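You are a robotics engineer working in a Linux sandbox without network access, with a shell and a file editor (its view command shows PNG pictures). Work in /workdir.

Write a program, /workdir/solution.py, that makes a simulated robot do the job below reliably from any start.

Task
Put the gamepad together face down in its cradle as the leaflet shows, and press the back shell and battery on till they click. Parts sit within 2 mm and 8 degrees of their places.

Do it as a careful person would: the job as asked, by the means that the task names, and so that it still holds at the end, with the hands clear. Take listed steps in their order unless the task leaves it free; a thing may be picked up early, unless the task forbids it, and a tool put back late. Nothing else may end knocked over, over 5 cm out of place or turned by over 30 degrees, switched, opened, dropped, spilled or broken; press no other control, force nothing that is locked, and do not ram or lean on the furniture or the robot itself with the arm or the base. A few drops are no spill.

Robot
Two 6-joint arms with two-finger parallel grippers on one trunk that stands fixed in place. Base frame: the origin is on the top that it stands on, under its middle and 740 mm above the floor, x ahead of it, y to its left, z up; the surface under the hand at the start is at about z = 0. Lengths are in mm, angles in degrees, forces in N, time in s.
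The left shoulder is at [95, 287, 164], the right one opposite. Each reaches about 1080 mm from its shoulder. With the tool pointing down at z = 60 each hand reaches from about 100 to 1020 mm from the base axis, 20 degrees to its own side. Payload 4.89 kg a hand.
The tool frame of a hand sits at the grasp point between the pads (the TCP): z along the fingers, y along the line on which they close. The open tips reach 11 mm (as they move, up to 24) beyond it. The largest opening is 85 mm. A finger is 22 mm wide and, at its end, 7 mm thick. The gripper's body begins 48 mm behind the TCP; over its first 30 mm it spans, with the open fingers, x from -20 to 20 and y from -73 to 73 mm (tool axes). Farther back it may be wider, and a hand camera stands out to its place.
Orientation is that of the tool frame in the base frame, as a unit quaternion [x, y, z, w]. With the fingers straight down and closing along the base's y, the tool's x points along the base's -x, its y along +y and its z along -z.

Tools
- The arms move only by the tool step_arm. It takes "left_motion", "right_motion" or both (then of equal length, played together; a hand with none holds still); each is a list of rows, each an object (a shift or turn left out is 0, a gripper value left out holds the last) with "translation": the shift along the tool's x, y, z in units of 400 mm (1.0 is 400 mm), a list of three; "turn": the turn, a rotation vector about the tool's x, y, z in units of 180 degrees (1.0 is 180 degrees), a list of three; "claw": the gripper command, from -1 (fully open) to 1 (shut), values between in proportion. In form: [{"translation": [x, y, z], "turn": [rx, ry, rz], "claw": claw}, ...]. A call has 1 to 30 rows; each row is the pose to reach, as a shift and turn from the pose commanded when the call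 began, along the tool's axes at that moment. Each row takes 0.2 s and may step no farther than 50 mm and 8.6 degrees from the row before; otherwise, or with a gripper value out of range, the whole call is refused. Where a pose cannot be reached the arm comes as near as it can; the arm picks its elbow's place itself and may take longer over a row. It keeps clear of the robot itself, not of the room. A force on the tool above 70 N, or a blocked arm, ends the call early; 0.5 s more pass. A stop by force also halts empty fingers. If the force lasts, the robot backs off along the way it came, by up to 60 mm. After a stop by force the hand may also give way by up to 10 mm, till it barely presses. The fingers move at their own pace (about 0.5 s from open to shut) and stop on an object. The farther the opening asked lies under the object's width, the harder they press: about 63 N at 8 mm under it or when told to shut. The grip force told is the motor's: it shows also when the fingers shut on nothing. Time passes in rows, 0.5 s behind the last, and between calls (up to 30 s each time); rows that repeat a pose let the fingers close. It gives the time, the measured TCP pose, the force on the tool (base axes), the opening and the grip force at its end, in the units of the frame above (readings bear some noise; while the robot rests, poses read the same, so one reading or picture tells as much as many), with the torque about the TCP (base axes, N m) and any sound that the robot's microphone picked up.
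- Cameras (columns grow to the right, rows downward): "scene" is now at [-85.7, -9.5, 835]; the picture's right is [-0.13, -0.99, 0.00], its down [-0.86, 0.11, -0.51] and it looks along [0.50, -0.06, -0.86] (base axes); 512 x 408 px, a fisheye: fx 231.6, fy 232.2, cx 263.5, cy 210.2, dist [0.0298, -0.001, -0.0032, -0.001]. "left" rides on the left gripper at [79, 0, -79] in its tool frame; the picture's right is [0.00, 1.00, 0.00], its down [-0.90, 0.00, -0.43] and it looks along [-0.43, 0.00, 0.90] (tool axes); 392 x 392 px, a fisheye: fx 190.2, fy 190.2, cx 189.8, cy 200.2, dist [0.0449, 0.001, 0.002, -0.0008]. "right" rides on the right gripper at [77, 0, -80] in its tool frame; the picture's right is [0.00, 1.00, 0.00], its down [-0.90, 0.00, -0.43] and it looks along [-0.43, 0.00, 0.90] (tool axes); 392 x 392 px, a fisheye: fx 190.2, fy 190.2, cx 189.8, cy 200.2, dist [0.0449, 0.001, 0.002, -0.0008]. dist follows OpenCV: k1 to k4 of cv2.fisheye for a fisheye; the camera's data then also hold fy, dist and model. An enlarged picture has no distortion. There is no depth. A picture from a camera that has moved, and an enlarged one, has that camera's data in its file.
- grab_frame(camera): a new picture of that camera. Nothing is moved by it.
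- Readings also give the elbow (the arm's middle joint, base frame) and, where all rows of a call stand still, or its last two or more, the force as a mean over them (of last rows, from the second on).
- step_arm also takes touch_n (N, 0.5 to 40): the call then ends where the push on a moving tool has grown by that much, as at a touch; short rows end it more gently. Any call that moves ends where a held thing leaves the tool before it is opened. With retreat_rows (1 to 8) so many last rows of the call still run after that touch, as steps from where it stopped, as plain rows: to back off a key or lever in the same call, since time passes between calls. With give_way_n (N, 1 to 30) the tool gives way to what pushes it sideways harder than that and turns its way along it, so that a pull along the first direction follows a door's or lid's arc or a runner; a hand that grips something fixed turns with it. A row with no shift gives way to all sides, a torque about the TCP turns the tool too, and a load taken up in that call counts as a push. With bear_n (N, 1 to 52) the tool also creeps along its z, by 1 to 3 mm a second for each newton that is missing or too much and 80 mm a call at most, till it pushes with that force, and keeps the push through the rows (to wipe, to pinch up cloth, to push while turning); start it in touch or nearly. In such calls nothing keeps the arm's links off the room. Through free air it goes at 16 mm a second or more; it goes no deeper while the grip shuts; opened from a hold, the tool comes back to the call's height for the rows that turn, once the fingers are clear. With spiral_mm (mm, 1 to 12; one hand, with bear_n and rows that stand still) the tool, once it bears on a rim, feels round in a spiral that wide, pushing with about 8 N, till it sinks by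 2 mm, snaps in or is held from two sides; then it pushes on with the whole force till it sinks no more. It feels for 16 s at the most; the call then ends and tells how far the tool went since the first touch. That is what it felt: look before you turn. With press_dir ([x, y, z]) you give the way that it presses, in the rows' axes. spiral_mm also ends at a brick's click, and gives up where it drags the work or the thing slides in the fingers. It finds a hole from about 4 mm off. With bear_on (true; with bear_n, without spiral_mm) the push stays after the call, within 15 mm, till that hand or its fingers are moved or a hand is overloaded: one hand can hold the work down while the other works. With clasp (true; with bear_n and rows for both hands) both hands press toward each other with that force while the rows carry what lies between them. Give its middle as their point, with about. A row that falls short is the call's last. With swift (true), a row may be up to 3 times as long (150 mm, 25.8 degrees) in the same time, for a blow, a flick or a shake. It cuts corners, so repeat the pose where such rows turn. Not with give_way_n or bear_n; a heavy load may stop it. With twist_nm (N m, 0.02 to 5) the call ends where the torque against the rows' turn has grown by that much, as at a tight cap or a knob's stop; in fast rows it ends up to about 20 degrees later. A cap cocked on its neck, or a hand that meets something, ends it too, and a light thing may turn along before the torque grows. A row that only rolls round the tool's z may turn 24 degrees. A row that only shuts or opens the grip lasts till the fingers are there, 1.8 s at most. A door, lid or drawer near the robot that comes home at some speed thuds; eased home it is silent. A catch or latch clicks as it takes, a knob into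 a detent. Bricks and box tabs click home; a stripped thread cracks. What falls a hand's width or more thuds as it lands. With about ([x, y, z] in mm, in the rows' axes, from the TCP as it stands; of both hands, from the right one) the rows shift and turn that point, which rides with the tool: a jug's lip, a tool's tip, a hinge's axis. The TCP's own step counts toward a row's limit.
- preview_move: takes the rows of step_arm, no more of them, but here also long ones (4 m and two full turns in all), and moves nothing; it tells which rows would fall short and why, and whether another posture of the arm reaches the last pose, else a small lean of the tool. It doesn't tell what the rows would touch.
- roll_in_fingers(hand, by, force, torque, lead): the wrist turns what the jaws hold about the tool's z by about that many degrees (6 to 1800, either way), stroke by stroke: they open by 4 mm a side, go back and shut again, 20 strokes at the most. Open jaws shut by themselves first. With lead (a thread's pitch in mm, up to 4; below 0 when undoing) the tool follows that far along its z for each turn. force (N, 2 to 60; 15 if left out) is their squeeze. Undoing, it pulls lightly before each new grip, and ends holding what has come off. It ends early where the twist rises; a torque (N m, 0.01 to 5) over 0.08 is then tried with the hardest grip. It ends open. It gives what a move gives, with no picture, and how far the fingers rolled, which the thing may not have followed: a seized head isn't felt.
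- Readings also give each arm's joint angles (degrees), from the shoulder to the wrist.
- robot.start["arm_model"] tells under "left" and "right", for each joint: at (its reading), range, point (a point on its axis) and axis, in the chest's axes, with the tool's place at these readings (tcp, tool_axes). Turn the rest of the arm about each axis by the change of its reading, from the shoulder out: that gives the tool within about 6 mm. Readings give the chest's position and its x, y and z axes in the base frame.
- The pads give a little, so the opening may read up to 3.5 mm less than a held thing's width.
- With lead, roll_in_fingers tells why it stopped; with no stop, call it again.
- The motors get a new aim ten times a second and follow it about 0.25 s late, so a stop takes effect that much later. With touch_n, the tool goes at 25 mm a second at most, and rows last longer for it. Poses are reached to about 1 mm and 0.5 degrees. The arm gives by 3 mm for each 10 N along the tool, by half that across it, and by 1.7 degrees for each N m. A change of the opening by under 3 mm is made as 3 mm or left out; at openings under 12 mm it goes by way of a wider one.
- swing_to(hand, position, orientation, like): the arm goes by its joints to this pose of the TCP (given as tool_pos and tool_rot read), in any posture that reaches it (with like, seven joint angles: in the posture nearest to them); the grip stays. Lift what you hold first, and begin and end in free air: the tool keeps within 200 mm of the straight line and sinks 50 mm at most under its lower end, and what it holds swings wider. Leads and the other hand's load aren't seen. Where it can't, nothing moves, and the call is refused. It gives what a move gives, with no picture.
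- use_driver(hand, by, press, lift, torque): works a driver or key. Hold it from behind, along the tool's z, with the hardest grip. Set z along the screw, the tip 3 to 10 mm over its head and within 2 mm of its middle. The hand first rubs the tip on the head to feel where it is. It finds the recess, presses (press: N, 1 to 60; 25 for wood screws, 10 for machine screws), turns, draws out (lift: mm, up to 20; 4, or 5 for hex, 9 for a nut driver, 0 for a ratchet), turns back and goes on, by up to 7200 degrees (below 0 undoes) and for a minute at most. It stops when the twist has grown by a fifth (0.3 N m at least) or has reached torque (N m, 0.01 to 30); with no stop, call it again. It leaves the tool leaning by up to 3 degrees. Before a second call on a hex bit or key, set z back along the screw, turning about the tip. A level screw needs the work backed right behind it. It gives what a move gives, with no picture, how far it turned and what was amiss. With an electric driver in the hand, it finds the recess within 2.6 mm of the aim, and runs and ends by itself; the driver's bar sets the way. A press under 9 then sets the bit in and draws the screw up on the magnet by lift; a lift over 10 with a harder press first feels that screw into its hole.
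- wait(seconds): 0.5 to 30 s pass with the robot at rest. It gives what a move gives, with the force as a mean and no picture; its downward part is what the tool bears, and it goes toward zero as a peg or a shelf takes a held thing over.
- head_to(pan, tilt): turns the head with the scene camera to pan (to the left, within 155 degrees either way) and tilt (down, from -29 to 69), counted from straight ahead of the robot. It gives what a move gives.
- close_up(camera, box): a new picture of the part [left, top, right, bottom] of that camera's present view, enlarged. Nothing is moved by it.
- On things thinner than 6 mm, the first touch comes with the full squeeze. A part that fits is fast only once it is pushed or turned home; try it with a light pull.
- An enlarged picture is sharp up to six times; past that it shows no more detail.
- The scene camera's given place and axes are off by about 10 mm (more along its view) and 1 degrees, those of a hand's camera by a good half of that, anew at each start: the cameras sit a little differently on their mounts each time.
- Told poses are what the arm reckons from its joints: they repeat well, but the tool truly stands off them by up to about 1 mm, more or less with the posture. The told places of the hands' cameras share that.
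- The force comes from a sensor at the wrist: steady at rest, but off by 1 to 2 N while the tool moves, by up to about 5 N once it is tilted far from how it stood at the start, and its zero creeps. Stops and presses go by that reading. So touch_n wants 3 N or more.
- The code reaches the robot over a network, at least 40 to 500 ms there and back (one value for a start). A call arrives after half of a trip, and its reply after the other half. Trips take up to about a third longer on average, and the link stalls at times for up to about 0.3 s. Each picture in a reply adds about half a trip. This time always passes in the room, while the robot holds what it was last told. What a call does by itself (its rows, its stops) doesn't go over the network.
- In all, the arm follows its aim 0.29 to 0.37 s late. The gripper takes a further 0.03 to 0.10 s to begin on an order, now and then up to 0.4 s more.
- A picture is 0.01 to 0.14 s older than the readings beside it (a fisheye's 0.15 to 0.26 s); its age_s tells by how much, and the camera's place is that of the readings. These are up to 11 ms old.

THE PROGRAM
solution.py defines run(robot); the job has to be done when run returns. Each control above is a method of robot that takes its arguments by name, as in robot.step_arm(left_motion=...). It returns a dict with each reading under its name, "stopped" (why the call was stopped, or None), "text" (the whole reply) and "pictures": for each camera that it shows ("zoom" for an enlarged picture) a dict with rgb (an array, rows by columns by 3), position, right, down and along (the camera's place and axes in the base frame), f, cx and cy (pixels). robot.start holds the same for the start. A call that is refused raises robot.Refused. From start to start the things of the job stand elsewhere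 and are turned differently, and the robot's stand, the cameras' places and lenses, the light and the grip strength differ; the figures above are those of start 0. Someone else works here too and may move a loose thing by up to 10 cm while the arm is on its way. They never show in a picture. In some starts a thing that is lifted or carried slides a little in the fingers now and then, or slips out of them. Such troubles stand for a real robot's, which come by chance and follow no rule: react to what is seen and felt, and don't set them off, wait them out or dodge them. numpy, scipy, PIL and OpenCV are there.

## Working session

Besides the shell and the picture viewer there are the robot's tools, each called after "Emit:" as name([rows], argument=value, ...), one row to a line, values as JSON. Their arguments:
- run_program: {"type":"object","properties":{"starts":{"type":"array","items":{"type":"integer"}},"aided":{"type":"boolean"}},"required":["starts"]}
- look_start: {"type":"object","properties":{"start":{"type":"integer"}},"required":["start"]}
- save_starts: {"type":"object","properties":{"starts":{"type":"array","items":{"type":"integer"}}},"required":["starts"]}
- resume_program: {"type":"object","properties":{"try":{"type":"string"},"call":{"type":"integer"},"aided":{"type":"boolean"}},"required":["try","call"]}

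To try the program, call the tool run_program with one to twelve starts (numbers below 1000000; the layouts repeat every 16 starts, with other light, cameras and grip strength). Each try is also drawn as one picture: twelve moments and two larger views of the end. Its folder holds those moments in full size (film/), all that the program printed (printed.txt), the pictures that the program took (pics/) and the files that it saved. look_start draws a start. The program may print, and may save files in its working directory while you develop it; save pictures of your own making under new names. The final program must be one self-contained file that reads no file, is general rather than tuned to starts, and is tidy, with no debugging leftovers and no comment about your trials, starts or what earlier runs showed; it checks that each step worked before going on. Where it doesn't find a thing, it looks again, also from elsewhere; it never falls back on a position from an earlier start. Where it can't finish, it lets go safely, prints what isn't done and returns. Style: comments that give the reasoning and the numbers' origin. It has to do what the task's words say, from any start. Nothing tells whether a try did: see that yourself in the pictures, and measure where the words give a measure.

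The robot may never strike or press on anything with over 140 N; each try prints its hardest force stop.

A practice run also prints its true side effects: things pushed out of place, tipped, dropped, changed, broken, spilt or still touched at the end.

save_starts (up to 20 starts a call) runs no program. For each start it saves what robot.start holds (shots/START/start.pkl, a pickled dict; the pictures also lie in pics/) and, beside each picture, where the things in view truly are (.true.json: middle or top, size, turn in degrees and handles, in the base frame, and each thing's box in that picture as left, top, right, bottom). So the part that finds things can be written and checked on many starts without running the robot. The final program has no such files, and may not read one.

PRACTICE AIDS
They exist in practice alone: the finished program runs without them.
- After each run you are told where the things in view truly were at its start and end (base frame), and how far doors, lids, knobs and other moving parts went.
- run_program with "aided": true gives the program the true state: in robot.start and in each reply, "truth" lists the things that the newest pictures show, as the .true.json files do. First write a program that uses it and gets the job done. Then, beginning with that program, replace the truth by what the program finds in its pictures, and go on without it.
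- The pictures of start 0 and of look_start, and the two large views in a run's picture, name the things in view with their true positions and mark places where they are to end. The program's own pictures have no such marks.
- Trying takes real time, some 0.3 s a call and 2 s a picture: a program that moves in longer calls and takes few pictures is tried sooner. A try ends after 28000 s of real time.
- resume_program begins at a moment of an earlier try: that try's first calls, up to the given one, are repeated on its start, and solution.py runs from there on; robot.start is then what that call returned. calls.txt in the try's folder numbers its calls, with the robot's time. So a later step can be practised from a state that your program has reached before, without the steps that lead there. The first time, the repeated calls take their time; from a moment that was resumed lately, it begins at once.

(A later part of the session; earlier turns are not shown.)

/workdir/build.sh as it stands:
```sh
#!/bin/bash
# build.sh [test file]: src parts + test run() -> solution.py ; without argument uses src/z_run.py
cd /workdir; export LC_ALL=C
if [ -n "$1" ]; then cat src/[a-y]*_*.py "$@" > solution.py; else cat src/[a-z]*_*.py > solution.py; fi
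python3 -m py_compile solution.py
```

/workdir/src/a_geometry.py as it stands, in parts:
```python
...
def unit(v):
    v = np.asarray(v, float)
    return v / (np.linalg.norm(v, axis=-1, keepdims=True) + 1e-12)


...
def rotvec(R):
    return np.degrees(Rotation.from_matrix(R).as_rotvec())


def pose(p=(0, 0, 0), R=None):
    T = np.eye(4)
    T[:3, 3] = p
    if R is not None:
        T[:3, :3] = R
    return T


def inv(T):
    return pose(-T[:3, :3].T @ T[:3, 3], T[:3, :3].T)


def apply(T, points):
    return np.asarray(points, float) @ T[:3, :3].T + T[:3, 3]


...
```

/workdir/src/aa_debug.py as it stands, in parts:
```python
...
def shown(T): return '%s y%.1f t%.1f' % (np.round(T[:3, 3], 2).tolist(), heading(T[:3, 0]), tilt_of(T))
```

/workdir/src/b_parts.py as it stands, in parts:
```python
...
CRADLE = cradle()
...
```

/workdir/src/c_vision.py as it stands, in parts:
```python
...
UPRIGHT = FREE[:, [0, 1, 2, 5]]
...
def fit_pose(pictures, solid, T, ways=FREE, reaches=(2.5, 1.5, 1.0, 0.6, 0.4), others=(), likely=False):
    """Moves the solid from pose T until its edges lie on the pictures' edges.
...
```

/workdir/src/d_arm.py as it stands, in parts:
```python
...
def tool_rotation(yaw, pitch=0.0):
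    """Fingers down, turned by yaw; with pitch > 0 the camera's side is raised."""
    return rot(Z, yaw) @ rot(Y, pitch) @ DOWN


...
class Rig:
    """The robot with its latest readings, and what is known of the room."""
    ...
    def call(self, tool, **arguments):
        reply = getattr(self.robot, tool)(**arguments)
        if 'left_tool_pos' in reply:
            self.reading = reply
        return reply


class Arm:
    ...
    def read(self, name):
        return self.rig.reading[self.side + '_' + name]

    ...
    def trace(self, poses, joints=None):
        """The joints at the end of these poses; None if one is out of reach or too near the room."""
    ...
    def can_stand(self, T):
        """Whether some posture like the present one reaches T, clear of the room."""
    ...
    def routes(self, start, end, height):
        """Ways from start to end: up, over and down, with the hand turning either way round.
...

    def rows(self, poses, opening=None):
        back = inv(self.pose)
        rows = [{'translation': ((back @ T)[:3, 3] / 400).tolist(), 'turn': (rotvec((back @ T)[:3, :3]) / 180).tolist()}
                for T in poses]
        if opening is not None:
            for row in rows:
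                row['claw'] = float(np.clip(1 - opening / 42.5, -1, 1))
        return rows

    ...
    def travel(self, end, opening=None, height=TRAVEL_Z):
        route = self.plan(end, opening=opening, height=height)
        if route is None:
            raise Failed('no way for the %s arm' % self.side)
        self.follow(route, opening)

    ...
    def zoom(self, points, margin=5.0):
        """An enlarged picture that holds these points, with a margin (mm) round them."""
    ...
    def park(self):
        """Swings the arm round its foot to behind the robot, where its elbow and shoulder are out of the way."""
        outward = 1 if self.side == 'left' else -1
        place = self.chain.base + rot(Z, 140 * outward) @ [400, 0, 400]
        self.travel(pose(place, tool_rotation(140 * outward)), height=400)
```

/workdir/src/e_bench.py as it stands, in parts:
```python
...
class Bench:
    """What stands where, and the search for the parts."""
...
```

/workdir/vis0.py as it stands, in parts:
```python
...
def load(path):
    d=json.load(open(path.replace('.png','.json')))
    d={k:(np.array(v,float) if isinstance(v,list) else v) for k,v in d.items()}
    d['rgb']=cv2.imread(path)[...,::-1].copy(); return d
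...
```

```bash
cd /workdir; cat src/e_bench.py; cat t_x.py; cat runs/014_start0/printed.txt | head -80
```

```text
# ---------------------------------------------------------------------------
# The bench: the cradle, the cameras' true places, and where the parts lie
# ---------------------------------------------------------------------------

def spot_cradle(picture):
    """A rough pose of the cradle: the blue frame of its size that the picture shows in front of the leaflet."""
    low, cell = np.array([100.0, -450.0]), 2.0
    image, shown = from_above(picture, low, (480, 450), BOARD_TOP + 15, cell)
    r, g, b = np.moveaxis(image.astype(float) + 10, -1, 0)
    blue = cv2.morphologyEx((shown & (b > 1.3 * r) & (b > 1.1 * g)).astype(np.uint8), cv2.MORPH_CLOSE, np.ones((3, 3)))
    for contour in cv2.findContours(blue, cv2.RETR_EXTERNAL, cv2.CHAIN_APPROX_NONE)[0]:
        corners = cv2.boxPoints(cv2.minAreaRect(contour))[:, ::-1] * cell + low
        short, long = sorted([corners[1] - corners[0], corners[2] - corners[1]], key=np.linalg.norm)
        if 80 < np.linalg.norm(short) < 125 and 150 < np.linalg.norm(long) < 205:
            return flat(*corners.mean(0), BOARD_TOP, wrap(heading(long) + 90, 180))
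    return None


def find_cradle(rig):
    arm = rig.right
    for y in (0, -130, 130):
        arm.travel(pose((380, y, 260), tool_rotation(0, 10)), 85, height=260)
        T = spot_cradle(arm.grab())
        if T is not None:
            picture = arm.zoom(apply(T, CRADLE.corners), 30)
            guesses = [T @ flat(0, 0, 0, turn + side) for turn in (-6, -3, 0, 3, 6) for side in (0, 180)]
            return search_pose([picture], CRADLE, guesses, grid_of(20, 2, (-16, -8, 0, 8, 16)), 3.0)[0].T
    raise Failed('the cradle is not to be seen')


def calibrate(arm, T):
    """Learns the hand camera's true place from views of the cradle, whose pose it gives."""
    middle = apply(T, CRADLE.middle)
    pictures, correction = [], np.eye(4)
    for yaw, azimuth, tilt in ((0, 180, 25), (0, 0, 15), (-60, 60, 25), (60, 270, 30), (120, 250, 20), (180, 0, 30), (180, 120, 15)):
        if not arm.look_from(middle, middle + 215 * bearing(azimuth, tilt), [yaw]):
            continue
        picture = arm.zoom(apply(T, CRADLE.corners), 10)
        # Seen from each place by itself, the cradle gives the camera's place there.
        picture.camera = picture.told @ correction
        seen = search_pose([picture], CRADLE, [T], grid_of(14, 1.5, (-12, -6, 0, 6, 12)), 2.0)[0]
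        seen = fit_pose([picture], CRADLE, seen.T)
        if seen.support > 0.22:
            pictures.append((picture, inv(seen.T) @ picture.camera))
            correction, T = reconcile(pictures, T)
    if len(pictures) < 4:
        raise Failed('the %s camera could not be calibrated' % arm.side)
    arm.correction, T = fit_camera([picture for picture, _ in pictures], CRADLE, T, correction)
    return T


def reconcile(pictures, T):
    """The camera's correction and the cradle's pose that best agree with where each view put the camera."""
    def misses(x):
        correction, place = pose(x[:3], rot(x[3:6])), flat(*x[6:])
        offs = [apply(picture.told @ correction @ inv(seen), CRADLE.corners[:8]) - apply(place, CRADLE.corners[:8])
                for picture, seen in pictures]
        # The mounts are told to be some 6 mm and 0.6 degrees off.
        return np.r_[np.ravel(offs), x[:3] / 6, x[3:6] / 0.6, (x[8] - BOARD_TOP) / 3]

    x = least_squares(misses, np.r_[np.zeros(6), T[:3, 3], heading(T[:3, 0])]).x
    return pose(x[:3], rot(x[3:6])), flat(*x[6:])


def table_white(pictures):
    """The colour that the camera gives to the pale table and shells: the brighter of the greyish pixels."""
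    pixels = np.vstack([picture.rgb.reshape(-1, 3) for picture in pictures]).astype(float)
    pixels = pixels[(pixels.max(1) < 250) & (pixels.min(1) > 0.6 * pixels.max(1))]
    return np.median(pixels[pixels.sum(1) >= np.percentile(pixels.sum(1), 60)], 0)


class Terrain:
    """The heights of the things round a place."""

    CELL, HALF = 0.5, 180.0

    def __init__(self, centre, things):
        self.low = np.asarray(centre[:2]) - self.HALF
        self.height = np.zeros((int(2 * self.HALF / self.CELL),) * 2, np.float32)
        slices = []
        for solid, T in things:
            for outline, z0, z1, holes in solid.prisms:
                for z in [z1] if tilt_of(T) < 3 else np.linspace(z0, z1, int(z1 - z0) + 2):
                    slices.append([apply(T, np.c_[contour, np.full(len(contour), z)]) for contour in [outline, *holes]])
        for contours in sorted(slices, key=lambda contours: contours[0][:, 2].max()):
            cells = [np.round((c[:, 1::-1] - self.low[::-1]) / self.CELL * 8).astype(np.int32) for c in contours]
            cv2.fillPoly(self.height, cells, float(contours[0][:, 2].max()), shift=3)

    def cells(self, points):
        cells = np.clip((points[..., :2] - self.low) / self.CELL + 0.5, 0, len(self.height) - 1).astype(np.int32)
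        return cells[..., 0], cells[..., 1]

    def at(self, points):
        return self.height[self.cells(points)]

    def raised(self, points):
        """A copy in which the ground reaches up to these points."""
        other = copy.copy(self)
        other.height = self.height.copy()
        np.maximum.at(other.height, self.cells(points), points[:, 2])
        return other

    def widened(self, margin, higher=0.0):
        other = copy.copy(self)
        size = 2 * int(round(margin / self.CELL)) + 1
        other.height = cv2.dilate(self.height, cv2.getStructuringElement(cv2.MORPH_ELLIPSE, (size, size))) + higher
        return other

    def gaps(self, poses, points):
        """For each pose, how far these points of the posed thing stay over the ground."""
        world = points @ np.swapaxes(poses[:, :3, :3], 1, 2) + poses[:, None, :3, 3]
        return (world[..., 2] - self.at(world)).min(1)


class Sighting:
    """A part's pose, and points in the things that stand round it."""

    def __init__(self, T, clutter):
        self.T, self.clutter = T, clutter


class Bench:
    """What stands where, and the search for the parts."""

    # The middles of the survey's views from the kit board's middle, and the sides from which they
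    # are first taken: the board's edges then hide nothing that lies against them.
    SURVEY = ((25, -220, 90), (25, 10, 180), (25, 240, 90), (-225, 240, 270), (-225, 10, 90), (-225, -220, 90))
    POLE = Solid([(circle(0, 0, 46), 0, 60), (circle(0, 0, 32), 60, 500)], 20.0, 5.0)
    FOOT = Solid([(circle(0, 0, 90), 0, 25), (circle(0, 0, 68), 25, 240)], 20.0, 5.0)

    def __init__(self, rig):
        self.arm = rig.right
        rough = find_cradle(rig)
        rig.wall_y = rough[1, 3] - 630    # the side wall stands 330 mm from the kit board's end
        self.cradle = calibrate(self.arm, rough)
        self.board = self.cradle @ flat(65, 0, -self.cradle[2, 3])
        self.posts = [(self.POLE, np.eye(4))] + [(self.FOOT, pose(arm.chain.base)) for arm in (rig.left, rig.right)]
        self.shell = self.cradle @ flat(0, 0, 13)    # the face shell's pose, on the cradle's ledge
        self.fitted = []                             # solids in the gamepad so far, in the face shell's frame
        self.surveys, self.views, self.vacated, self.leads = 0, [], [], {}

    def gamepad(self):
        return [(solid, self.shell @ T) for solid, T in self.fitted]

    def things(self):
        return [(BOARD, self.board), (CRADLE, self.cradle)] + self.posts + self.gamepad()

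    def near(self, point, reach=60.0):
        """The known things that may hide something at this point."""
        return [(solid, T) for solid, T in self.things()
                if np.linalg.norm(apply(T, solid.middle) - point) < solid.radius + reach]

    def in_sight(self, eye, target):
        ring = target + np.c_[circle(0, 0, 10)[::6], np.zeros(6)]
        return not any(solid.hides(apply(inv(T), ring), apply(inv(T), eye)).any() for solid, T in self.posts)

    def survey(self):
        """Looks over the whole work place, each time from other sides."""
        shots = []
        for x, y, side in self.SURVEY:
            centre = apply(self.board, [x, y, 5])
            sides = [side + 120 * self.surveys + turn for turn in (0, 180, 90, 270)]
            if any(self.arm.look_from(centre, centre + 340 * bearing(side, 22)) for side in sides):
                shots.append((self.arm.zoom(centre + np.c_[rectangle(-130, 130, -130, 130), np.zeros(4)]), centre))
        if not self.surveys:
            self.arm.white[:] = table_white([picture for picture, _ in shots[:3]])
        self.views = [Overhead(picture, centre, 150, self.board) for picture, centre in shots]
        self.surveys += 1
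        self.vacated, self.leads = [], {}

    def likely_spots(self, kind):
        """Where the survey shows something like this part, the most like it first."""
        # At first the cradle is passed over; later a part may have fallen into it.
        known = self.posts + self.vacated + ([(CRADLE, self.cradle)] + self.gamepad() if self.surveys < 3 else self.gamepad()[1:])
        blur, fits = (2.0 if kind.small else 3.5), []
        for view in self.views:
            for spot in view.spots(kind, known):
                x, y, _ = apply(inv(self.board), [*spot, 0])
                if x < 170 and abs(y) < 365:
                    level = BOARD_TOP * (abs(x) < 130 and abs(y) < 300) + (0 if kind.small else 5)
                    guesses = [lying_at(kind.solid, R, spot, level) for roll in kind.rolls for R in kind.attitudes(roll)]
                    shifts = grid_of(14 if kind.small else 35, blur)
                    rough = search_pose([view.source], kind.solid, guesses, shifts, blur, colours=kind.colours)[0]
                    fit = fit_pose([view.source], kind.solid, rough.T, LYING, (3.0, 2.0, 1.0, 0.6))
                    fits.append(judged([view.source], kind, fit))
        fits.sort(key=lambda fit: -fit.score)
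        return spread([apply(fit.T, kind.solid.middle) for fit in fits], 14)

    def find(self, kind, last_seen=None):
        """Finds a loose part of this kind: where it was last seen, else by the survey, else by new ones."""
        sighting = self.examine(kind, last_seen) if last_seen is not None else None
        for tries in (3, 5, 8, 8):
            if sighting:
                break
            if tries > 3 or not self.views:
                self.survey()
            if kind not in self.leads:
                self.leads[kind] = self.likely_spots(kind)
            leads = self.leads[kind]
            while leads and tries and not sighting:
                spot = leads.pop(0)
                if all(np.linalg.norm((apply(T, solid.middle) - spot)[:2]) > 10 for solid, T in self.vacated):
                    sighting, tries = self.examine(kind, spot), tries - 1
        if not sighting:
            raise Failed('the %s is not to be found' % kind.name)
        self.vacated.append((kind.solid, sighting.T))
        return sighting

    def look_round(self, spot, distance, margin):
        """Pictures of the spot from three sides."""
        inward = heading(apply(self.board, [-20, -50, 0]) - spot)
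        pictures = []
        for side in (-80, 0, 80, 180, 130, -130, 40, -40):
            eyes = [spot + distance * bearing(inward + side, tilt) for tilt in (32, 15)]
            if any(self.in_sight(eye, spot) and self.arm.look_from(spot, eye) for eye in eyes):
                pictures.append(self.arm.zoom(spot, margin))
                if len(pictures) == 3:
                    break
        return pictures

    def examine(self, kind, spot):
        """Looks closely whether a loose part of this kind lies at the spot."""
        radius = kind.solid.radius
        pictures = self.look_round(spot, 195 if kind.small else 260, radius + 28)
        if len(pictures) < 2:
            return None
        heights = Terrain(spot, self.things()).at(spot + grid_of(radius + 12, 2)).round()
        levels, counts = np.unique(heights[heights < 50], return_counts=True)
        levels = list(levels[counts > 0.04 * len(heights)][:4]) or [0.0]
        uneven = len(levels) > 1
        # The large parts are laid out on bars and posts, 6 to 10 mm high.
        levels += [] if kind.small else [max(levels) + 8]
        others = self.near(spot)
        fits = [recognise(pictures, kind, spot, 14, levels, others, leaning) for leaning in (False, True)[:1 + uneven]]
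        fit = max(fits, key=lambda fit: fit.score)
        note('examine', kind.name, spot.round(), '->', shown(fit.T), 'support %.2f inside %.2f score %.2f' % (fit.support, fit.inside, fit.score))
        if not self.convincing(pictures, kind, fit, others):
            return None
        T = kind.upright(fit.T)
        return Sighting(T, self.clutter(pictures, kind, T))

    def convincing(self, pictures, kind, fit, others):
        """Whether the fit shows a loose part of this kind, and not one that is much like it."""
        middle = apply(fit.T, kind.solid.middle)
        if fit.support < 0.24 or fit.inside < 0.3:
            return False
        if any(solid is kind.solid and np.linalg.norm(apply(T, solid.middle) - middle) < 5 for solid, T in self.gamepad()):
            return False
        if kind.solid is BUTTON and any(colour_match(pictures, other, fit.T)[0] > fit.inside for other in BUTTONS.values()):
            return False
        rivals = {MOTOR: [BUTTONS['white']], BUTTONS['white']: [MOTOR], STRIP: [MOTOR]}.get(kind, [])
        level = apply(fit.T, kind.solid.corners)[:, 2].min()
        return all(recognise(pictures, rival, middle, 8, [level], others).support < fit.support for rival in rivals)

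    def clutter(self, pictures, kind, T):
        """Points round a part at which every picture shows something other than the ground or the part."""
        middle = apply(T, kind.solid.middle)
        reach = int(kind.solid.radius + 35)
        ground = BOARD_TOP * (np.abs(apply(inv(self.board), middle)[:2]) < [130, 300]).all()
        points = middle * [1, 1, 0] + grid_of(reach, 1, ground + np.array([4, 9, 14, 19]))
        filled, empty = np.zeros(len(points), int), np.zeros(len(points), bool)
        for picture in pictures:
            view = Overhead(picture, middle, reach + 15, self.board)
            cells = view.cells(points)
            telling, foreign = view.without(view.shown, [(kind.solid, T)])[cells], view.foreign[cells]
            filled += telling & foreign
            empty |= telling & ~foreign
        return points[(filled >= 2) & ~empty] + 2 * Z

    def free_spots(self, origin):
        """Places on the kit board with room to set a part down, those near the origin first."""
        spots = apply(self.board, [[x, y, BOARD_TOP] for x in range(-90, 91, 15) for y in range(-90, 256, 15)])
        room = np.full(len(spots), np.inf)
        for view in self.views:
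            taken = view.without(view.odd, self.vacated)
            away = cv2.distanceTransform((~taken).astype(np.uint8), cv2.DIST_L2, 3)[view.cells(spots)]
            room = np.where(view.inside(view.project(spots)), np.minimum(room, away), room)
        merit = np.minimum(np.nan_to_num(room, posinf=0), 50) - 0.03 * np.linalg.norm(spots - origin, axis=1)
        return spread(spots[np.argsort(-merit)], 35)[:4]

import pickle
def pk(p):
    return dict(rgb=cv2.imencode('.png',p.rgb)[1],camera=p.camera,f=p.f,centre=p.centre,dist=p.dist,tool=p.tool,opening=p.opening,told=getattr(p,'told',None))
def run(robot):
    np.set_printoptions(suppress=True,precision=2)
    rig=Rig(robot); rig.left.park(); b=Bench(rig); arm=rig.right
    out={'cradle':b.cradle,'correction':arm.correction,'m':[]}
    arm.travel(pose((255,-10,85),tool_rotation(0)),20)
    cmd=np.zeros(6)
    e=np.eye(6)
    for d in [0*e[0]]+[.25*e[0]]*14+[-.25*e[0]]*6+[.25*e[1]]*14+[-.25*e[1]]*6+[.25*e[2]]*10+[-.25*e[2]]*5+[.15*e[5]]*9+[-.15*e[5]]*4+[.15*e[3]]*8:
        rig.call('step_arm',right_motion=[{'translation':list(d[:3]/400),'turn':list(d[3:]/180)}]*2); cmd=cmd+d
        P=arm.pose; j=arm.joints
        p=arm.zoom(apply(b.cradle,CRADLE.corners),5)
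        out['m'].append((d,cmd,P,j,pk(p),arm.told_offsets[-1]))
    pickle.dump(out,open('z.pkl','wb'))
[  26] ===== face shell t 32.5
[  88] examine face shell [390. 193.  25.] -> [389.49, 194.87, 16.61] y-0.0 t0.4 support 0.41 inside 0.83 score 0.70
[  99] chose cost 1.5 w 56 lean 0/0 yaw 90/90 refused 0 [ 0.  11.  13.4]
[ 105] again 2 [0.12 0.24 0.28] turn 0.4 tilt 0.8 support 0.44 last 0.46/0.68
[ 108] down [-0.5   0.2  -0.11] 0.35 [-0.3  0.1 -0.2] None
[ 110] closed 56.1 24.5 [ 0.  -0.1  0.3]
[ 116] held [-0.15  0.42  0.12] [-0.8 -0.2  0. ] support 0.43
[ 116] gamepad [ 0.07  0.58 -0.52] [0.08 0.03 0.11] support 0.54
[ 119] begin [ 0.65 -0.38 -0.32] 0.56 [ 0.1 -0.5 -0.5]
[ 121] lower to -1.0: [-0.35  0.32  6.08] [-0.1  0.3  0.8] stopped in row 7 (right hand): the force on the tool changed by as much as was asked; the commanded pose now lies on the row's line, as far along as the tool got
[ 124] held [-0.04  0.25 -0.1 ] [-0.3 -0.1 -0.1] support 0.43
[ 124] gamepad [-0.13 -0.02  0.37] [-0.09 -0.    0.03] support 0.56
[ 125] begin [0.64 0.27 0.43] 0.40 [ 0.  -0.3 -1. ]
[ 128] lower to -1.0: [-0.36  0.07  6.13] [0.5 0.2 1.3] stopped in row 6 (right hand): the force on the tool changed by as much as was asked; the commanded pose now lies on the row's line, as far along as the tool got
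[ 130] held [ 0.04 -0.02  0.09] [-0.2  0.1 -0. ] support 0.43
[ 130] gamepad [ 0.12 -0.03 -0.29] [-0.19 -0.03  0.01] support 0.62
[ 132] begin [ 0.29 -0.28  0.7 ] 0.23 [-0.2 -0.4 -1.2]
[ 134] lower to -1.0: [-0.21  0.72  6.3 ] [0.6 0.4 1.5] stopped in row 5 (right hand): the force on the tool changed by as much as was asked; the commanded pose now lies on the row's line, as far along as the tool got
[ 137] held [-0.13 -0.21 -0.11] [ 0.  -0.1 -0. ] support 0.42
[ 137] gamepad [0.06 0.18 0.34] [-0.23 -0.05  0.04] support 0.57
[ 138] begin [-0.36 -0.29  0.58] 0.16 [-0.2  0.2 -0.9]
[ 142] lower to -1.0: [ 0.24 -0.19  0.28] [ 0.3 -0.5  1.2] stopped in row 13 (right hand): the force on the tool changed by as much as was asked; the commanded pose now lies on the row's line, as far along as the tool got
[ 147] CHECK face shell [ 0.01 -0.28  0.13] [ 0.  -0.1 -0.1] support 0.47
[ 147] ===== green button t 137.3
[ 156] examine green button [108. 172.   6.] -> [107.49, 171.94, 0.8] y-0.2 t0.4 support 0.36 inside 0.87 score 0.70
[ 159] chose cost 7.3 w 14 lean 8/8 yaw 150/-165 refused 0 [-3.1  0.  28.3]
[ 163] again 2 [-0.23 -0.27  0.71] turn 0.6 tilt 0.3 support 0.50 last 0.45/0.98
[ 165] down [-0.29 -0.5   0.09] 0.29 [-0.2 -0.1 -0.2] None
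[ 167] closed 12.1 0.2 [0.2 0.4 1.8]
[ 167] TROUBLE the green button is not held as meant
Traceback (most recent call last):
  File "solution.py", line 1796, in run
    fitter.fit(kind, seat)
    ~~~~~~~~~~^^^^^^^^^^^^
  File "solution.py", line 1769, in fit
    self.take(kind, sighting, transfer, route)
    ~~~~~~~~~^^^^^^^^^^^^^^^^^^^^^^^^^^^^^^^^^
  File "solution.py", line 1609, in take
    self.check_hold()
    ~~~~~~~~~~~~~~~^^
  File "solution.py", line 1617, in check_hold
    raise Lost('the %s is not held as meant' % self.held.kind.name)
<run_path>.Lost: the green button is not held as meant
```

View /workdir/start0/pics/000_scene.png

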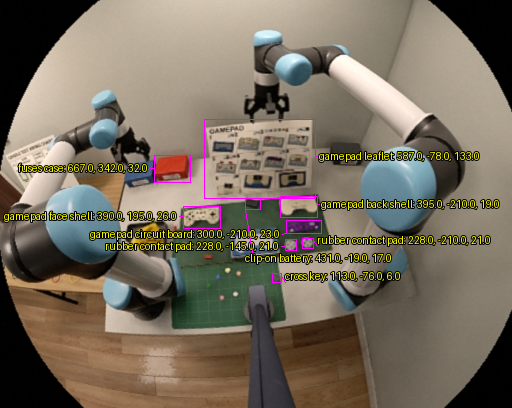

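```bash
cd /workdir; cat t15.py; python3 t15.py 2>&1 | head -120; ls runs
```

```text
from dev import *
v=Zp(17); T0=v['m'][0][2]; first=None
for d,cmd,P,j,pd,off in v['m']:
    p=U(pd); f=fit_pose([p],CRADLE,v['cradle'],FREE,(2,1.4,1,.6,.4,.3))
    m=apply(inv(p.camera)@f.T,CRADLE.middle)
    if first is None: first=(m,f.T,p.camera)
    actual=-(T0[:3,:3].T@first[2][:3,:3]@(m-first[0]))
    if not cmd[3:].any(): print(cmd[:3],'seen',actual)
    else: print(cmd[3:],'rot',T0[:3,:3].T@rotvec(p.camera[:3,:3]@first[2][:3,:3].T),'read',(inv(T0)@P)[:3,3])
[0. 0. 0.] seen [-0. -0. -0.]
[0.25 0.   0.  ] seen [ 0.01 -0.01  0.01]
[0.5 0.  0. ] seen [0.   0.01 0.01]
[0.75 0.   0.  ] seen [-0.01 -0.01  0.01]
[1. 0. 0.] seen [-0.   -0.   -0.01]
[1.25 0.   0.  ] seen [0.98 0.07 0.03]
[1.5 0.  0. ] seen [0.97 0.05 0.05]
[1.75 0.   0.  ] seen [0.95 0.07 0.04]
[2. 0. 0.] seen [0.96 0.06 0.04]
[2.25 0.   0.  ] seen [0.98 0.05 0.04]
[2.5 0.  0. ] seen [1.91 0.23 0.06]
[2.75 0.   0.  ] seen [1.89 0.21 0.09]
[3. 0. 0.] seen [1.89 0.23 0.08]
[3.25 0.   0.  ] seen [1.88 0.25 0.07]
[3.5 0.  0. ] seen [1.88 0.25 0.07]
[3.25 0.   0.  ] seen [1.88 0.24 0.06]
[3. 0. 0.] seen [1.88 0.27 0.06]
[2.75 0.   0.  ] seen [1.88 0.24 0.08]
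[2.5 0.  0. ] seen [1.9  0.23 0.08]
[2.25 0.   0.  ] seen [1.9  0.23 0.09]
[2. 0. 0.] seen [0.99 0.14 0.13]
[2.   0.25 0.  ] seen [1.01 0.12 0.12]
[2.  0.5 0. ] seen [1.   0.14 0.12]
[2.   0.75 0.  ] seen [0.81 1.16 0.16]
[2. 1. 0.] seen [0.81 1.16 0.14]
[2.   1.25 0.  ] seen [0.81 1.19 0.14]
[2.  1.5 0. ] seen [0.81 1.16 0.14]
[2.   1.75 0.  ] seen [0.8  1.16 0.15]
[2. 2. 0.] seen [1.72 2.25 0.19]
[2.   2.25 0.  ] seen [1.7  2.24 0.16]
[2.  2.5 0. ] seen [1.7  2.23 0.17]
[2.   2.75 0.  ] seen [1.7  2.23 0.17]
[2. 3. 0.] seen [1.71 2.23 0.19]
[2.   3.25 0.  ] seen [1.62 3.27 0.22]
[2.  3.5 0. ] seen [1.62 3.28 0.22]
[2.   3.25 0.  ] seen [1.62 3.21 0.21]
[2. 3. 0.] seen [1.62 3.27 0.21]
[2.   2.75 0.  ] seen [1.68 2.23 0.23]
[2.  2.5 0. ] seen [1.7  2.22 0.24]
[2.   2.25 0.  ] seen [1.7  2.24 0.25]
[2. 2. 0.] seen [1.71 2.2  0.24]
[2.   2.   0.25] seen [1.69 2.24 0.24]
[2.  2.  0.5] seen [1.7  2.22 0.24]
[2.   2.   0.75] seen [1.65 2.22 1.23]
[2. 2. 1.] seen [1.66 2.22 1.26]
[2.   2.   1.25] seen [1.67 2.2  1.25]
[2.  2.  1.5] seen [1.67 2.22 1.25]
[2.   2.   1.75] seen [1.67 2.21 1.25]
[2. 2. 2.] seen [1.57 2.3  2.23]
[2.   2.   2.25] seen [1.64 2.23 2.29]
[2.  2.  2.5] seen [1.64 2.24 2.27]
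[2.   2.   2.25] seen [1.64 2.24 2.28]
[2. 2. 2.] seen [1.65 2.2  2.29]
[2.   2.   1.75] seen [1.63 2.21 2.28]
[2.  2.  1.5] seen [1.67 2.24 1.26]
[2.   2.   1.25] seen [1.67 2.24 1.27]
[0.   0.   0.15] rot [-0.01  0.01 -0.02] read [1.61 2.2  1.39]
[0.  0.  0.3] rot [-0.01  0.01 -0.02] read [1.61 2.2  1.39]
[0.   0.   0.45] rot [0.   0.02 0.47] read [1.61 2.2  1.39]
[0.  0.  0.6] rot [0.   0.02 0.47] read [1.61 2.2  1.39]
[0.   0.   0.75] rot [0.   0.02 0.47] read [1.61 2.2  1.39]
[0.  0.  0.9] rot [0.01 0.02 1.  ] read [1.61 2.2  1.39]
[0.   0.   1.05] rot [0.01 0.02 0.99] read [1.61 2.2  1.39]
[0.  0.  1.2] rot [0.02 0.02 1.  ] read [1.61 2.2  1.39]
[0.   0.   1.35] rot [0.01 0.03 1.49] read [1.61 2.2  1.49]
[0.  0.  1.2] rot [0.02 0.03 1.49] read [1.61 2.2  1.39]
[0.   0.   1.05] rot [ 0.01 -0.01  0.99] read [1.61 2.2  1.49]
[0.  0.  0.9] rot [ 0.01 -0.01  0.99] read [1.61 2.2  1.49]
[0.   0.   0.75] rot [ 0.01 -0.01  0.99] read [1.61 2.2  1.49]
[0.15 0.   0.75] rot [ 0.01 -0.01  0.99] read [1.61 2.2  1.49]
[0.3  0.   0.75] rot [ 0.01 -0.01  0.99] read [1.61 2.2  1.49]
[0.45 0.   0.75] rot [0.51 0.08 0.99] read [1.61 2.2  1.49]
[0.6  0.   0.75] rot [0.5  0.08 0.99] read [1.61 2.3  1.49]
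[0.75 0.   0.75] rot [0.5  0.08 0.99] read [1.61 2.3  1.49]
[0.9  0.   0.75] rot [1.01 0.1  0.99] read [1.61 2.4  1.49]
[1.05 0.   0.75] rot [1.01 0.11 1.  ] read [1.61 2.4  1.49]
[1.2  0.   0.75] rot [1.01 0.11 1.  ] read [1.61 2.4  1.49]
002_start2
003_start2
004_start2
005_start2
006_start2
007_start2
008_start3
009_start0
009_start1
009_start11
009_start12
009_start15
009_start4
009_start5
009_start6
010_start4
011_start0
012_start2
013_start0
014_start0
015_start0
016_start0
017_start0
```

```bash
cd /workdir; cat > t_x.py <<'E'

def run(robot):
    np.set_printoptions(suppress=True,precision=2)
    rig=Rig(robot); rig.left.park(); b=Bench(rig); arm=rig.right
    arm.travel(pose(apply(b.cradle,[0,0,75]),tool_rotation(0)),20)
    first=[]
    def seen(label):
        p=arm.zoom(apply(b.cradle,CRADLE.corners),5)
        f=fit_pose([p],CRADLE,b.cradle,UPRIGHT,(2,1.4,1,.6,.4,.3))
        m=p.tool[:3,3]-f.T[:3,3]
        if not first: first.extend([m,p.tool,arm.pose])
        print(label,'seen',m-first[0],'rot',rotvec(p.tool[:3,:3]@first[1][:3,:3].T),'read',arm.pose[:3,3]-first[2][:3,3],flush=True)
    seen('start')
    for mode in ({'touch_n':5},{'give_way_n':5},{'swift':True}):
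        for k in range(6):
            rig.call('step_arm',right_motion=[{'translation':[-.3/400,0,0]}]*3,**mode); seen(str(mode))
    for k in range(4):
        rig.call('step_arm',right_motion=[{'translation':[0,0,3/400]}]*3); seen('down3')
    P=arm.pose; q=arm.read('tool_rot')
    for k in range(8):
        try:
            r=rig.call('swing_to',hand='right',position=(P[:3,3]+[0,.3*k,0]).tolist(),orientation=q); seen('swing %.1f'%(.3*k))
            if k==0: print(r['text'])
        except robot.Refused as e: print(e); break
    rig.call('step_arm',right_motion=[{'translation':[0,0,0]}]*3); seen('hold')
    for k in range(4):
        rig.call('step_arm',right_motion=[{'translation':[0,.3/400,0]}]*3); seen('y+.3')
    print(rig.call('preview_move',right_motion=[{'translation':[0,0,0]}])['text'])
    arm.travel(pose(apply(b.cradle,[0,0,75]),tool_rotation(50,8)),20); first.clear(); seen('yaw50')
    for d in [X]*5+[Y]*5:
        rig.call('step_arm',right_motion=[{'translation':list(arm.pose[:3,:3].T@d/400)}]*3); seen('step %s'%d)
    for d in [X]*3+[Y]*3+[Z]*2:
        rig.call('step_arm',right_motion=[{'turn':list(arm.pose[:3,:3].T@d*.5/180)}]*3); seen('turn %s'%d)
E
./build.sh t_x.py
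```

```text
(no output)
```

Emit:
run_program(starts=[1])

```text
start 1: the program crashed; ended at 40 s after 32 calls; force stops 0; side effects: none; picture: runs/018_start1/film.png
truly, at the start (base frame, mm): gamepad face shell middle [390.0, 95.0, 26.0], turned -90.0 degrees; cross key middle [297.0, 201.0, 11.0], turned -65.0 degrees; pink gamepad button middle [268.0, 155.0, 16.0], turned -30.0 degrees; menu key strip middle [180.0, 106.0, 5.0], turned -100.0 degrees; shoulder key middle [350.0, 203.0, 5.0], turned -147.0 degrees; small vibration motor middle [177.0, -166.0, 9.0], turned 79.0 degrees; rubber contact pad middle [228.0, -245.0, 21.0], turned -90.0 degrees; rubber contact pad middle [228.0, -310.0, 21.0], turned -90.0 degrees; gamepad circuit board middle [300.0, -310.0, 23.0], turned -90.0 degrees; gamepad back shell middle [407.0, -300.0, 19.0], turned -91.0 degrees; clip-on battery middle [356.0, -120.0, 17.0], turned -34.0 degrees; gamepad leaflet middle [575.0, -163.0, 133.0], turned -92.0 degrees; fuses case middle [667.0, 242.0, 32.0], turned -92.0 degrees; gamepad kit board middle [320.0, -110.0, 10.0], turned -90.0 degrees; hinges case middle [657.0, -615.0, 32.0], turned -95.0 degrees; springs case middle [660.0, 410.0, 32.0], turned -87.0 degrees
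truly, at the end (base frame, mm): gamepad face shell middle [390.0, 95.0, 26.0], turned -90.0 degrees; cross key middle [297.0, 201.0, 11.0], turned -65.0 degrees; orange gamepad button middle [134.0, -105.0, 6.0], turned -6.0 degrees; green gamepad button middle [99.0, -73.0, 6.0], turned 156.0 degrees; pink gamepad button middle [268.0, 155.0, 16.0], turned -30.0 degrees; blue gamepad button middle [206.0, 178.0, 16.0], turned 63.0 degrees; menu key strip middle [180.0, 106.0, 5.0], turned -100.0 degrees; shoulder key middle [82.0, 195.0, 5.0], turned -26.0 degrees; shoulder key middle [350.0, 203.0, 5.0], turned -147.0 degrees; small vibration motor middle [123.0, 85.0, 9.0], turned 58.0 degrees; small vibration motor middle [177.0, -166.0, 9.0], turned 79.0 degrees; rubber contact pad middle [228.0, -245.0, 21.0], turned -90.0 degrees; rubber contact pad middle [228.0, -310.0, 21.0], turned -90.0 degrees; gamepad circuit board middle [300.0, -310.0, 23.0], turned -90.0 degrees; gamepad back shell middle [407.0, -300.0, 19.0], turned -91.0 degrees; clip-on battery middle [356.0, -120.0, 17.0], turned -34.0 degrees
Traceback (most recent call last):
  File "solution.py", line 1782, in run
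    arm.travel(pose(apply(b.cradle,[0,0,75]),tool_rotation(0)),20)
    ~~~~~~~~~~^^^^^^^^^^^^^^^^^^^^^^^^^^^^^^^^^^^^^^^^^^^^^^^^^^^^
  File "solution.py", line 1040, in travel
    raise Failed('no way for the %s arm' % self.side)
<run_path>.Failed: no way for the right arm
```

```bash
cd /workdir; python3 - <<'E'
s=open('t_x.py').read()
s=s.replace("    arm.travel(pose(apply(b.cradle,[0,0,75]),tool_rotation(0)),20)\n","""    print(arm.joints, shown(arm.pose))
    for spot in ([0,0,75],[6,-60,45],[-26,-53,45]):
      for yaw in range(-180,180,30):
        T=pose(apply(b.cradle,spot),tool_rotation(yaw))
        r=next((r for r in arm.routes(arm.pose,T,110) if arm.trace(r) is not None),None)
        txt=''
        if r:
            stride = int(np.ceil(len(r) / 30))
            txt=rig.call('preview_move', right_motion=arm.rows(r[::-stride][::-1], 20))['text'][:230]
        print(spot,yaw,arm.can_stand(T),r and len(r),txt if 'short' in txt else 'ok')
    arm.travel(pose(apply(b.cradle,[40,40,75]),tool_rotation(0)),20)
""").replace("pose(apply(b.cradle,[0,0,75]),tool_rotation(50,8))","pose(apply(b.cradle,[40,40,75]),tool_rotation(50,8))")
open('t_x.py','w').write(s)
E
./build.sh t_x.py
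```

```text
(no output)
```

Emit:
run_program(starts=[1])

```text
start 1: the program crashed; ended at 47 s after 65 calls; force stops 0; side effects: none; picture: runs/019_start1/film.png
truly, at the start (base frame, mm): gamepad face shell middle [390.0, 95.0, 26.0], turned -90.0 degrees; cross key middle [297.0, 201.0, 11.0], turned -65.0 degrees; pink gamepad button middle [268.0, 155.0, 16.0], turned -30.0 degrees; menu key strip middle [180.0, 106.0, 5.0], turned -100.0 degrees; shoulder key middle [350.0, 203.0, 5.0], turned -147.0 degrees; small vibration motor middle [177.0, -166.0, 9.0], turned 79.0 degrees; rubber contact pad middle [228.0, -245.0, 21.0], turned -90.0 degrees; rubber contact pad middle [228.0, -310.0, 21.0], turned -90.0 degrees; gamepad circuit board middle [300.0, -310.0, 23.0], turned -90.0 degrees; gamepad back shell middle [407.0, -300.0, 19.0], turned -91.0 degrees; clip-on battery middle [356.0, -120.0, 17.0], turned -34.0 degrees; gamepad leaflet middle [575.0, -163.0, 133.0], turned -92.0 degrees; fuses case middle [667.0, 242.0, 32.0], turned -92.0 degrees; gamepad kit board middle [320.0, -110.0, 10.0], turned -90.0 degrees; hinges case middle [657.0, -615.0, 32.0], turned -95.0 degrees; springs case middle [660.0, 410.0, 32.0], turned -87.0 degrees
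truly, at the end (base frame, mm): gamepad face shell middle [390.0, 95.0, 26.0], turned -90.0 degrees; cross key middle [297.0, 201.0, 11.0], turned -65.0 degrees; orange gamepad button middle [134.0, -105.0, 6.0], turned -6.0 degrees; green gamepad button middle [99.0, -73.0, 6.0], turned 156.0 degrees; pink gamepad button middle [268.0, 155.0, 16.0], turned -30.0 degrees; blue gamepad button middle [206.0, 178.0, 16.0], turned 63.0 degrees; menu key strip middle [180.0, 106.0, 5.0], turned -100.0 degrees; shoulder key middle [82.0, 195.0, 5.0], turned -26.0 degrees; shoulder key middle [350.0, 203.0, 5.0], turned -147.0 degrees; small vibration motor middle [123.0, 85.0, 9.0], turned 58.0 degrees; small vibration motor middle [177.0, -166.0, 9.0], turned 79.0 degrees; rubber contact pad middle [228.0, -245.0, 21.0], turned -90.0 degrees; rubber contact pad middle [228.0, -310.0, 21.0], turned -90.0 degrees; gamepad circuit board middle [300.0, -310.0, 23.0], turned -90.0 degrees; gamepad back shell middle [407.0, -300.0, 19.0], turned -91.0 degrees; clip-on battery middle [356.0, -120.0, 17.0], turned -34.0 degrees
 147.0 degrees; another posture of the arm reaches the last pose)
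[6, -60, 45] -30 True 31 right hand would fall short: row 13, 14, 15, 16 (row 13: joint 6 at its end (1 is at the shoulder); short by 5.0 mm and 150.0 degrees; another posture of the arm reaches the last pose)
[6, -60, 45] 0 True 27 right hand would fall short: row 25, 26, 27 (row 25: joint 6 at its end (1 is at the shoulder); short by 4.0 mm and 154.0 degrees; another posture of the arm reaches the last pose)
[6, -60, 45] 30 True 23 ok
[6, -60, 45] 60 True 19 ok
[6, -60, 45] 90 True 15 ok
[6, -60, 45] 120 True 11 ok
[6, -60, 45] 150 True 7 ok
[-26, -53, 45] -180 True 5 ok
[-26, -53, 45] -150 False None ok
[-26, -53, 45] -120 True 43 right hand would fall short: row 13, 14, 15, 16, 17, 18, 19, 20, 21, 22 (row 13: joint 6 at its end (1 is at the shoulder); short by 3.0 mm and 140.0 degrees; another posture of the arm reaches the last pose)
[-26, -53, 45] -90 True 39 right hand would fall short: row 13, 14, 15, 16, 17, 18, 19, 20 (row 13: joint 6 at its end (1 is at the shoulder); short by 3.0 mm and 142.0 degrees; another posture of the arm reaches the last pose)
[-26, -53, 45] -60 True 35 right hand would fall short: row 13, 14, 15, 16, 17, 18 (row 13: joint 6 at its end (1 is at the shoulder); short by 4.0 mm and 144.0 degrees; another posture of the arm reaches the last pose)
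[-26, -53, 45] -30 True 31 right hand would fall short: row 13, 14, 15, 16 (row 13: joint 6 at its end (1 is at the shoulder); short by 5.0 mm and 146.0 degrees; another posture of the arm reaches the last pose)
[-26, -53, 45] 0 True 27 right hand would fall short: row 25, 26, 27 (row 25: joint 6 at its end (1 is at the shoulder); short by 3.0 mm and 150.0 degrees; another posture of the arm reaches the last pose)
[-26, -53, 45] 30 True 23 ok
[-26, -53, 45] 60 True 19 ok
[-26, -53, 45] 90 True 15 ok
[-26, -53, 45] 120 True 11 ok
[-26, -53, 45] 150 True 7 ok
Traceback (most recent call last):
  File "solution.py", line 1792, in run
    arm.travel(pose(apply(b.cradle,[40,40,75]),tool_rotation(0)),20)
    ~~~~~~~~~~^^^^^^^^^^^^^^^^^^^^^^^^^^^^^^^^^^^^^^^^^^^^^^^^^^^^^^
  File "solution.py", line 1040, in travel
    raise Failed('no way for the %s arm' % self.side)
<run_path>.Failed: no way for the right arm
```

```bash
cd /workdir; cat runs/019_start1/printed.txt | cut -c1-260
```

```text
[  58.8  -12.1  139.4  135.3  102.5 -122.1] [173.9, -73.9, 122.1] y-0.0 t165.2
[0, 0, 75] -180 True 4 ok
[0, 0, 75] -150 False None ok
[0, 0, 75] -120 True 42 right hand would fall short: row 13, 14, 15, 16, 17, 18, 19, 20, 21 (row 13: joint 6 at its end (1 is at the shoulder); short by 3.0 mm and 130.0 degrees; another posture of the arm reaches the last pose)
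[0, 0, 75] -90 True 38 right hand would fall short: row 13, 14, 15, 16, 17, 18, 19 (row 13: joint 6 at its end (1 is at the shoulder); short by 3.0 mm and 131.0 degrees; another posture of the arm reaches the last pose)
[0, 0, 75] -60 True 34 right hand would fall short: row 13, 14, 15, 16, 17 (row 13: joint 6 at its end (1 is at the shoulder); short by 3.0 mm and 133.0 degrees; another posture of the arm reaches the last pose)
[0, 0, 75] -30 True 30 right hand would fall short: row 25, 26, 27, 28, 29, 30 (row 25: joint 6 at its end (1 is at the shoulder); short by 2.0 mm and 142.0 degrees; another posture of the arm reaches the last pose)
[0, 0, 75] 0 True 26 right hand would fall short: row 25, 26 (row 25: joint 6 at its end (1 is at the shoulder); short by 4.0 mm and 144.0 degrees; another posture of the arm reaches the last pose)
[0, 0, 75] 30 True 22 ok
[0, 0, 75] 60 True 18 ok
[0, 0, 75] 90 True 14 ok
[0, 0, 75] 120 True 10 ok
[0, 0, 75] 150 True 6 ok
[6, -60, 45] -180 True 6 ok
[6, -60, 45] -150 False None ok
[6, -60, 45] -120 True 43 right hand would fall short: row 13, 14, 15, 16, 17, 18, 19, 20, 21, 22 (row 13: joint 6 at its end (1 is at the shoulder); short by 3.0 mm and 143.0 degrees; another posture of the arm reaches the last pose)
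[6, -60, 45] -90 True 39 right hand would fall short: row 13, 14, 15, 16, 17, 18, 19, 20 (row 13: joint 6 at its end (1 is at the shoulder); short by 5.0 mm and 145.0 degrees; another posture of the arm reaches the last pose)
[6, -60, 45] -60 True 35 right hand would fall short: row 13, 14, 15, 16, 17, 18 (row 13: joint 6 at its end (1 is at the shoulder); short by 4.0 mm and 147.0 degrees; another posture of the arm reaches the last pose)
[6, -60, 45] -30 True 31 right hand would fall short: row 13, 14, 15, 16 (row 13: joint 6 at its end (1 is at the shoulder); short by 5.0 mm and 150.0 degrees; another posture of the arm reaches the last pose)
[6, -60, 45] 0 True 27 right hand would fall short: row 25, 26, 27 (row 25: joint 6 at its end (1 is at the shoulder); short by 4.0 mm and 154.0 degrees; another posture of the arm reaches the last pose)
[6, -60, 45] 30 True 23 ok
[6, -60, 45] 60 True 19 ok
[6, -60, 45] 90 True 15 ok
[6, -60, 45] 120 True 11 ok
[6, -60, 45] 150 True 7 ok
[-26, -53, 45] -180 True 5 ok
[-26, -53, 45] -150 False None ok
[-26, -53, 45] -120 True 43 right hand would fall short: row 13, 14, 15, 16, 17, 18, 19, 20, 21, 22 (row 13: joint 6 at its end (1 is at the shoulder); short by 3.0 mm and 140.0 degrees; another posture of the arm reaches the last pose)
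[-26, -53, 45] -90 True 39 right hand would fall short: row 13, 14, 15, 16, 17, 18, 19, 20 (row 13: joint 6 at its end (1 is at the shoulder); short by 3.0 mm and 142.0 degrees; another posture of the arm reaches the last pose)
[-26, -53, 45] -60 True 35 right hand would fall short: row 13, 14, 15, 16, 17, 18 (row 13: joint 6 at its end (1 is at the shoulder); short by 4.0 mm and 144.0 degrees; another posture of the arm reaches the last pose)
[-26, -53, 45] -30 True 31 right hand would fall short: row 13, 14, 15, 16 (row 13: joint 6 at its end (1 is at the shoulder); short by 5.0 mm and 146.0 degrees; another posture of the arm reaches the last pose)
[-26, -53, 45] 0 True 27 right hand would fall short: row 25, 26, 27 (row 25: joint 6 at its end (1 is at the shoulder); short by 3.0 mm and 150.0 degrees; another posture of the arm reaches the last pose)
[-26, -53, 45] 30 True 23 ok
[-26, -53, 45] 60 True 19 ok
[-26, -53, 45] 90 True 15 ok
[-26, -53, 45] 120 True 11 ok
[-26, -53, 45] 150 True 7 ok
Traceback (most recent call last):
  File "solution.py", line 1792, in run
    arm.travel(pose(apply(b.cradle,[40,40,75]),tool_rotation(0)),20)
    ~~~~~~~~~~^^^^^^^^^^^^^^^^^^^^^^^^^^^^^^^^^^^^^^^^^^^^^^^^^^^^^^
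  File "solution.py", line 1040, in travel
    raise Failed('no way for the %s arm' % self.side)
<run_path>.Failed: no way for the right arm
```

```bash
cd /workdir; python3 - <<'E'
import pickle
st=pickle.load(open('shots/1/start.pkl','rb'))
print(st['arm_model']['right']['range'], st['arm_model']['right']['at'])
E
```

```text
[[-170.0, 170.0], [-95.0, 112.0], [0.0, 0.0], [2.0, 164.0], [-66.0, 273.0], [-170.0, 170.0], [-175.0, 175.0]] [-5.7, -0.64, 0.0, 98.45, 97.85, 90.0, -5.69]
```

```bash
cd /workdir; python3 - <<'E'
s=open('src/d_arm.py').read()
old=s[s.index("    def rows(self"):s.index("        if opening is not None:\n            for row in rows")]
new='''    def rows(self, poses, opening=None):
        back, turn, rows = inv(self.pose), np.zeros(3), []
        for T in poses:
            # Past half a turn, the rotation vector has to go on growing rather than flip.
            short = rotvec((back @ T)[:3, :3])
            turn = min(short, short - 360 * unit(short), key=lambda v: np.linalg.norm(v - turn))
            rows.append({'translation': ((back @ T)[:3, 3] / 400).tolist(), 'turn': (turn / 180).tolist()})
'''
open('src/d_arm.py','w').write(s.replace(old,new))
s=open('t_x.py').read()
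a=s.index("    print(arm.joints"); b=s.index("    arm.travel(pose(apply(b.cradle,[40")
open('t_x.py','w').write(s[:a]+s[b:])
E
./build.sh t_x.py
```

```text
(no output)
```

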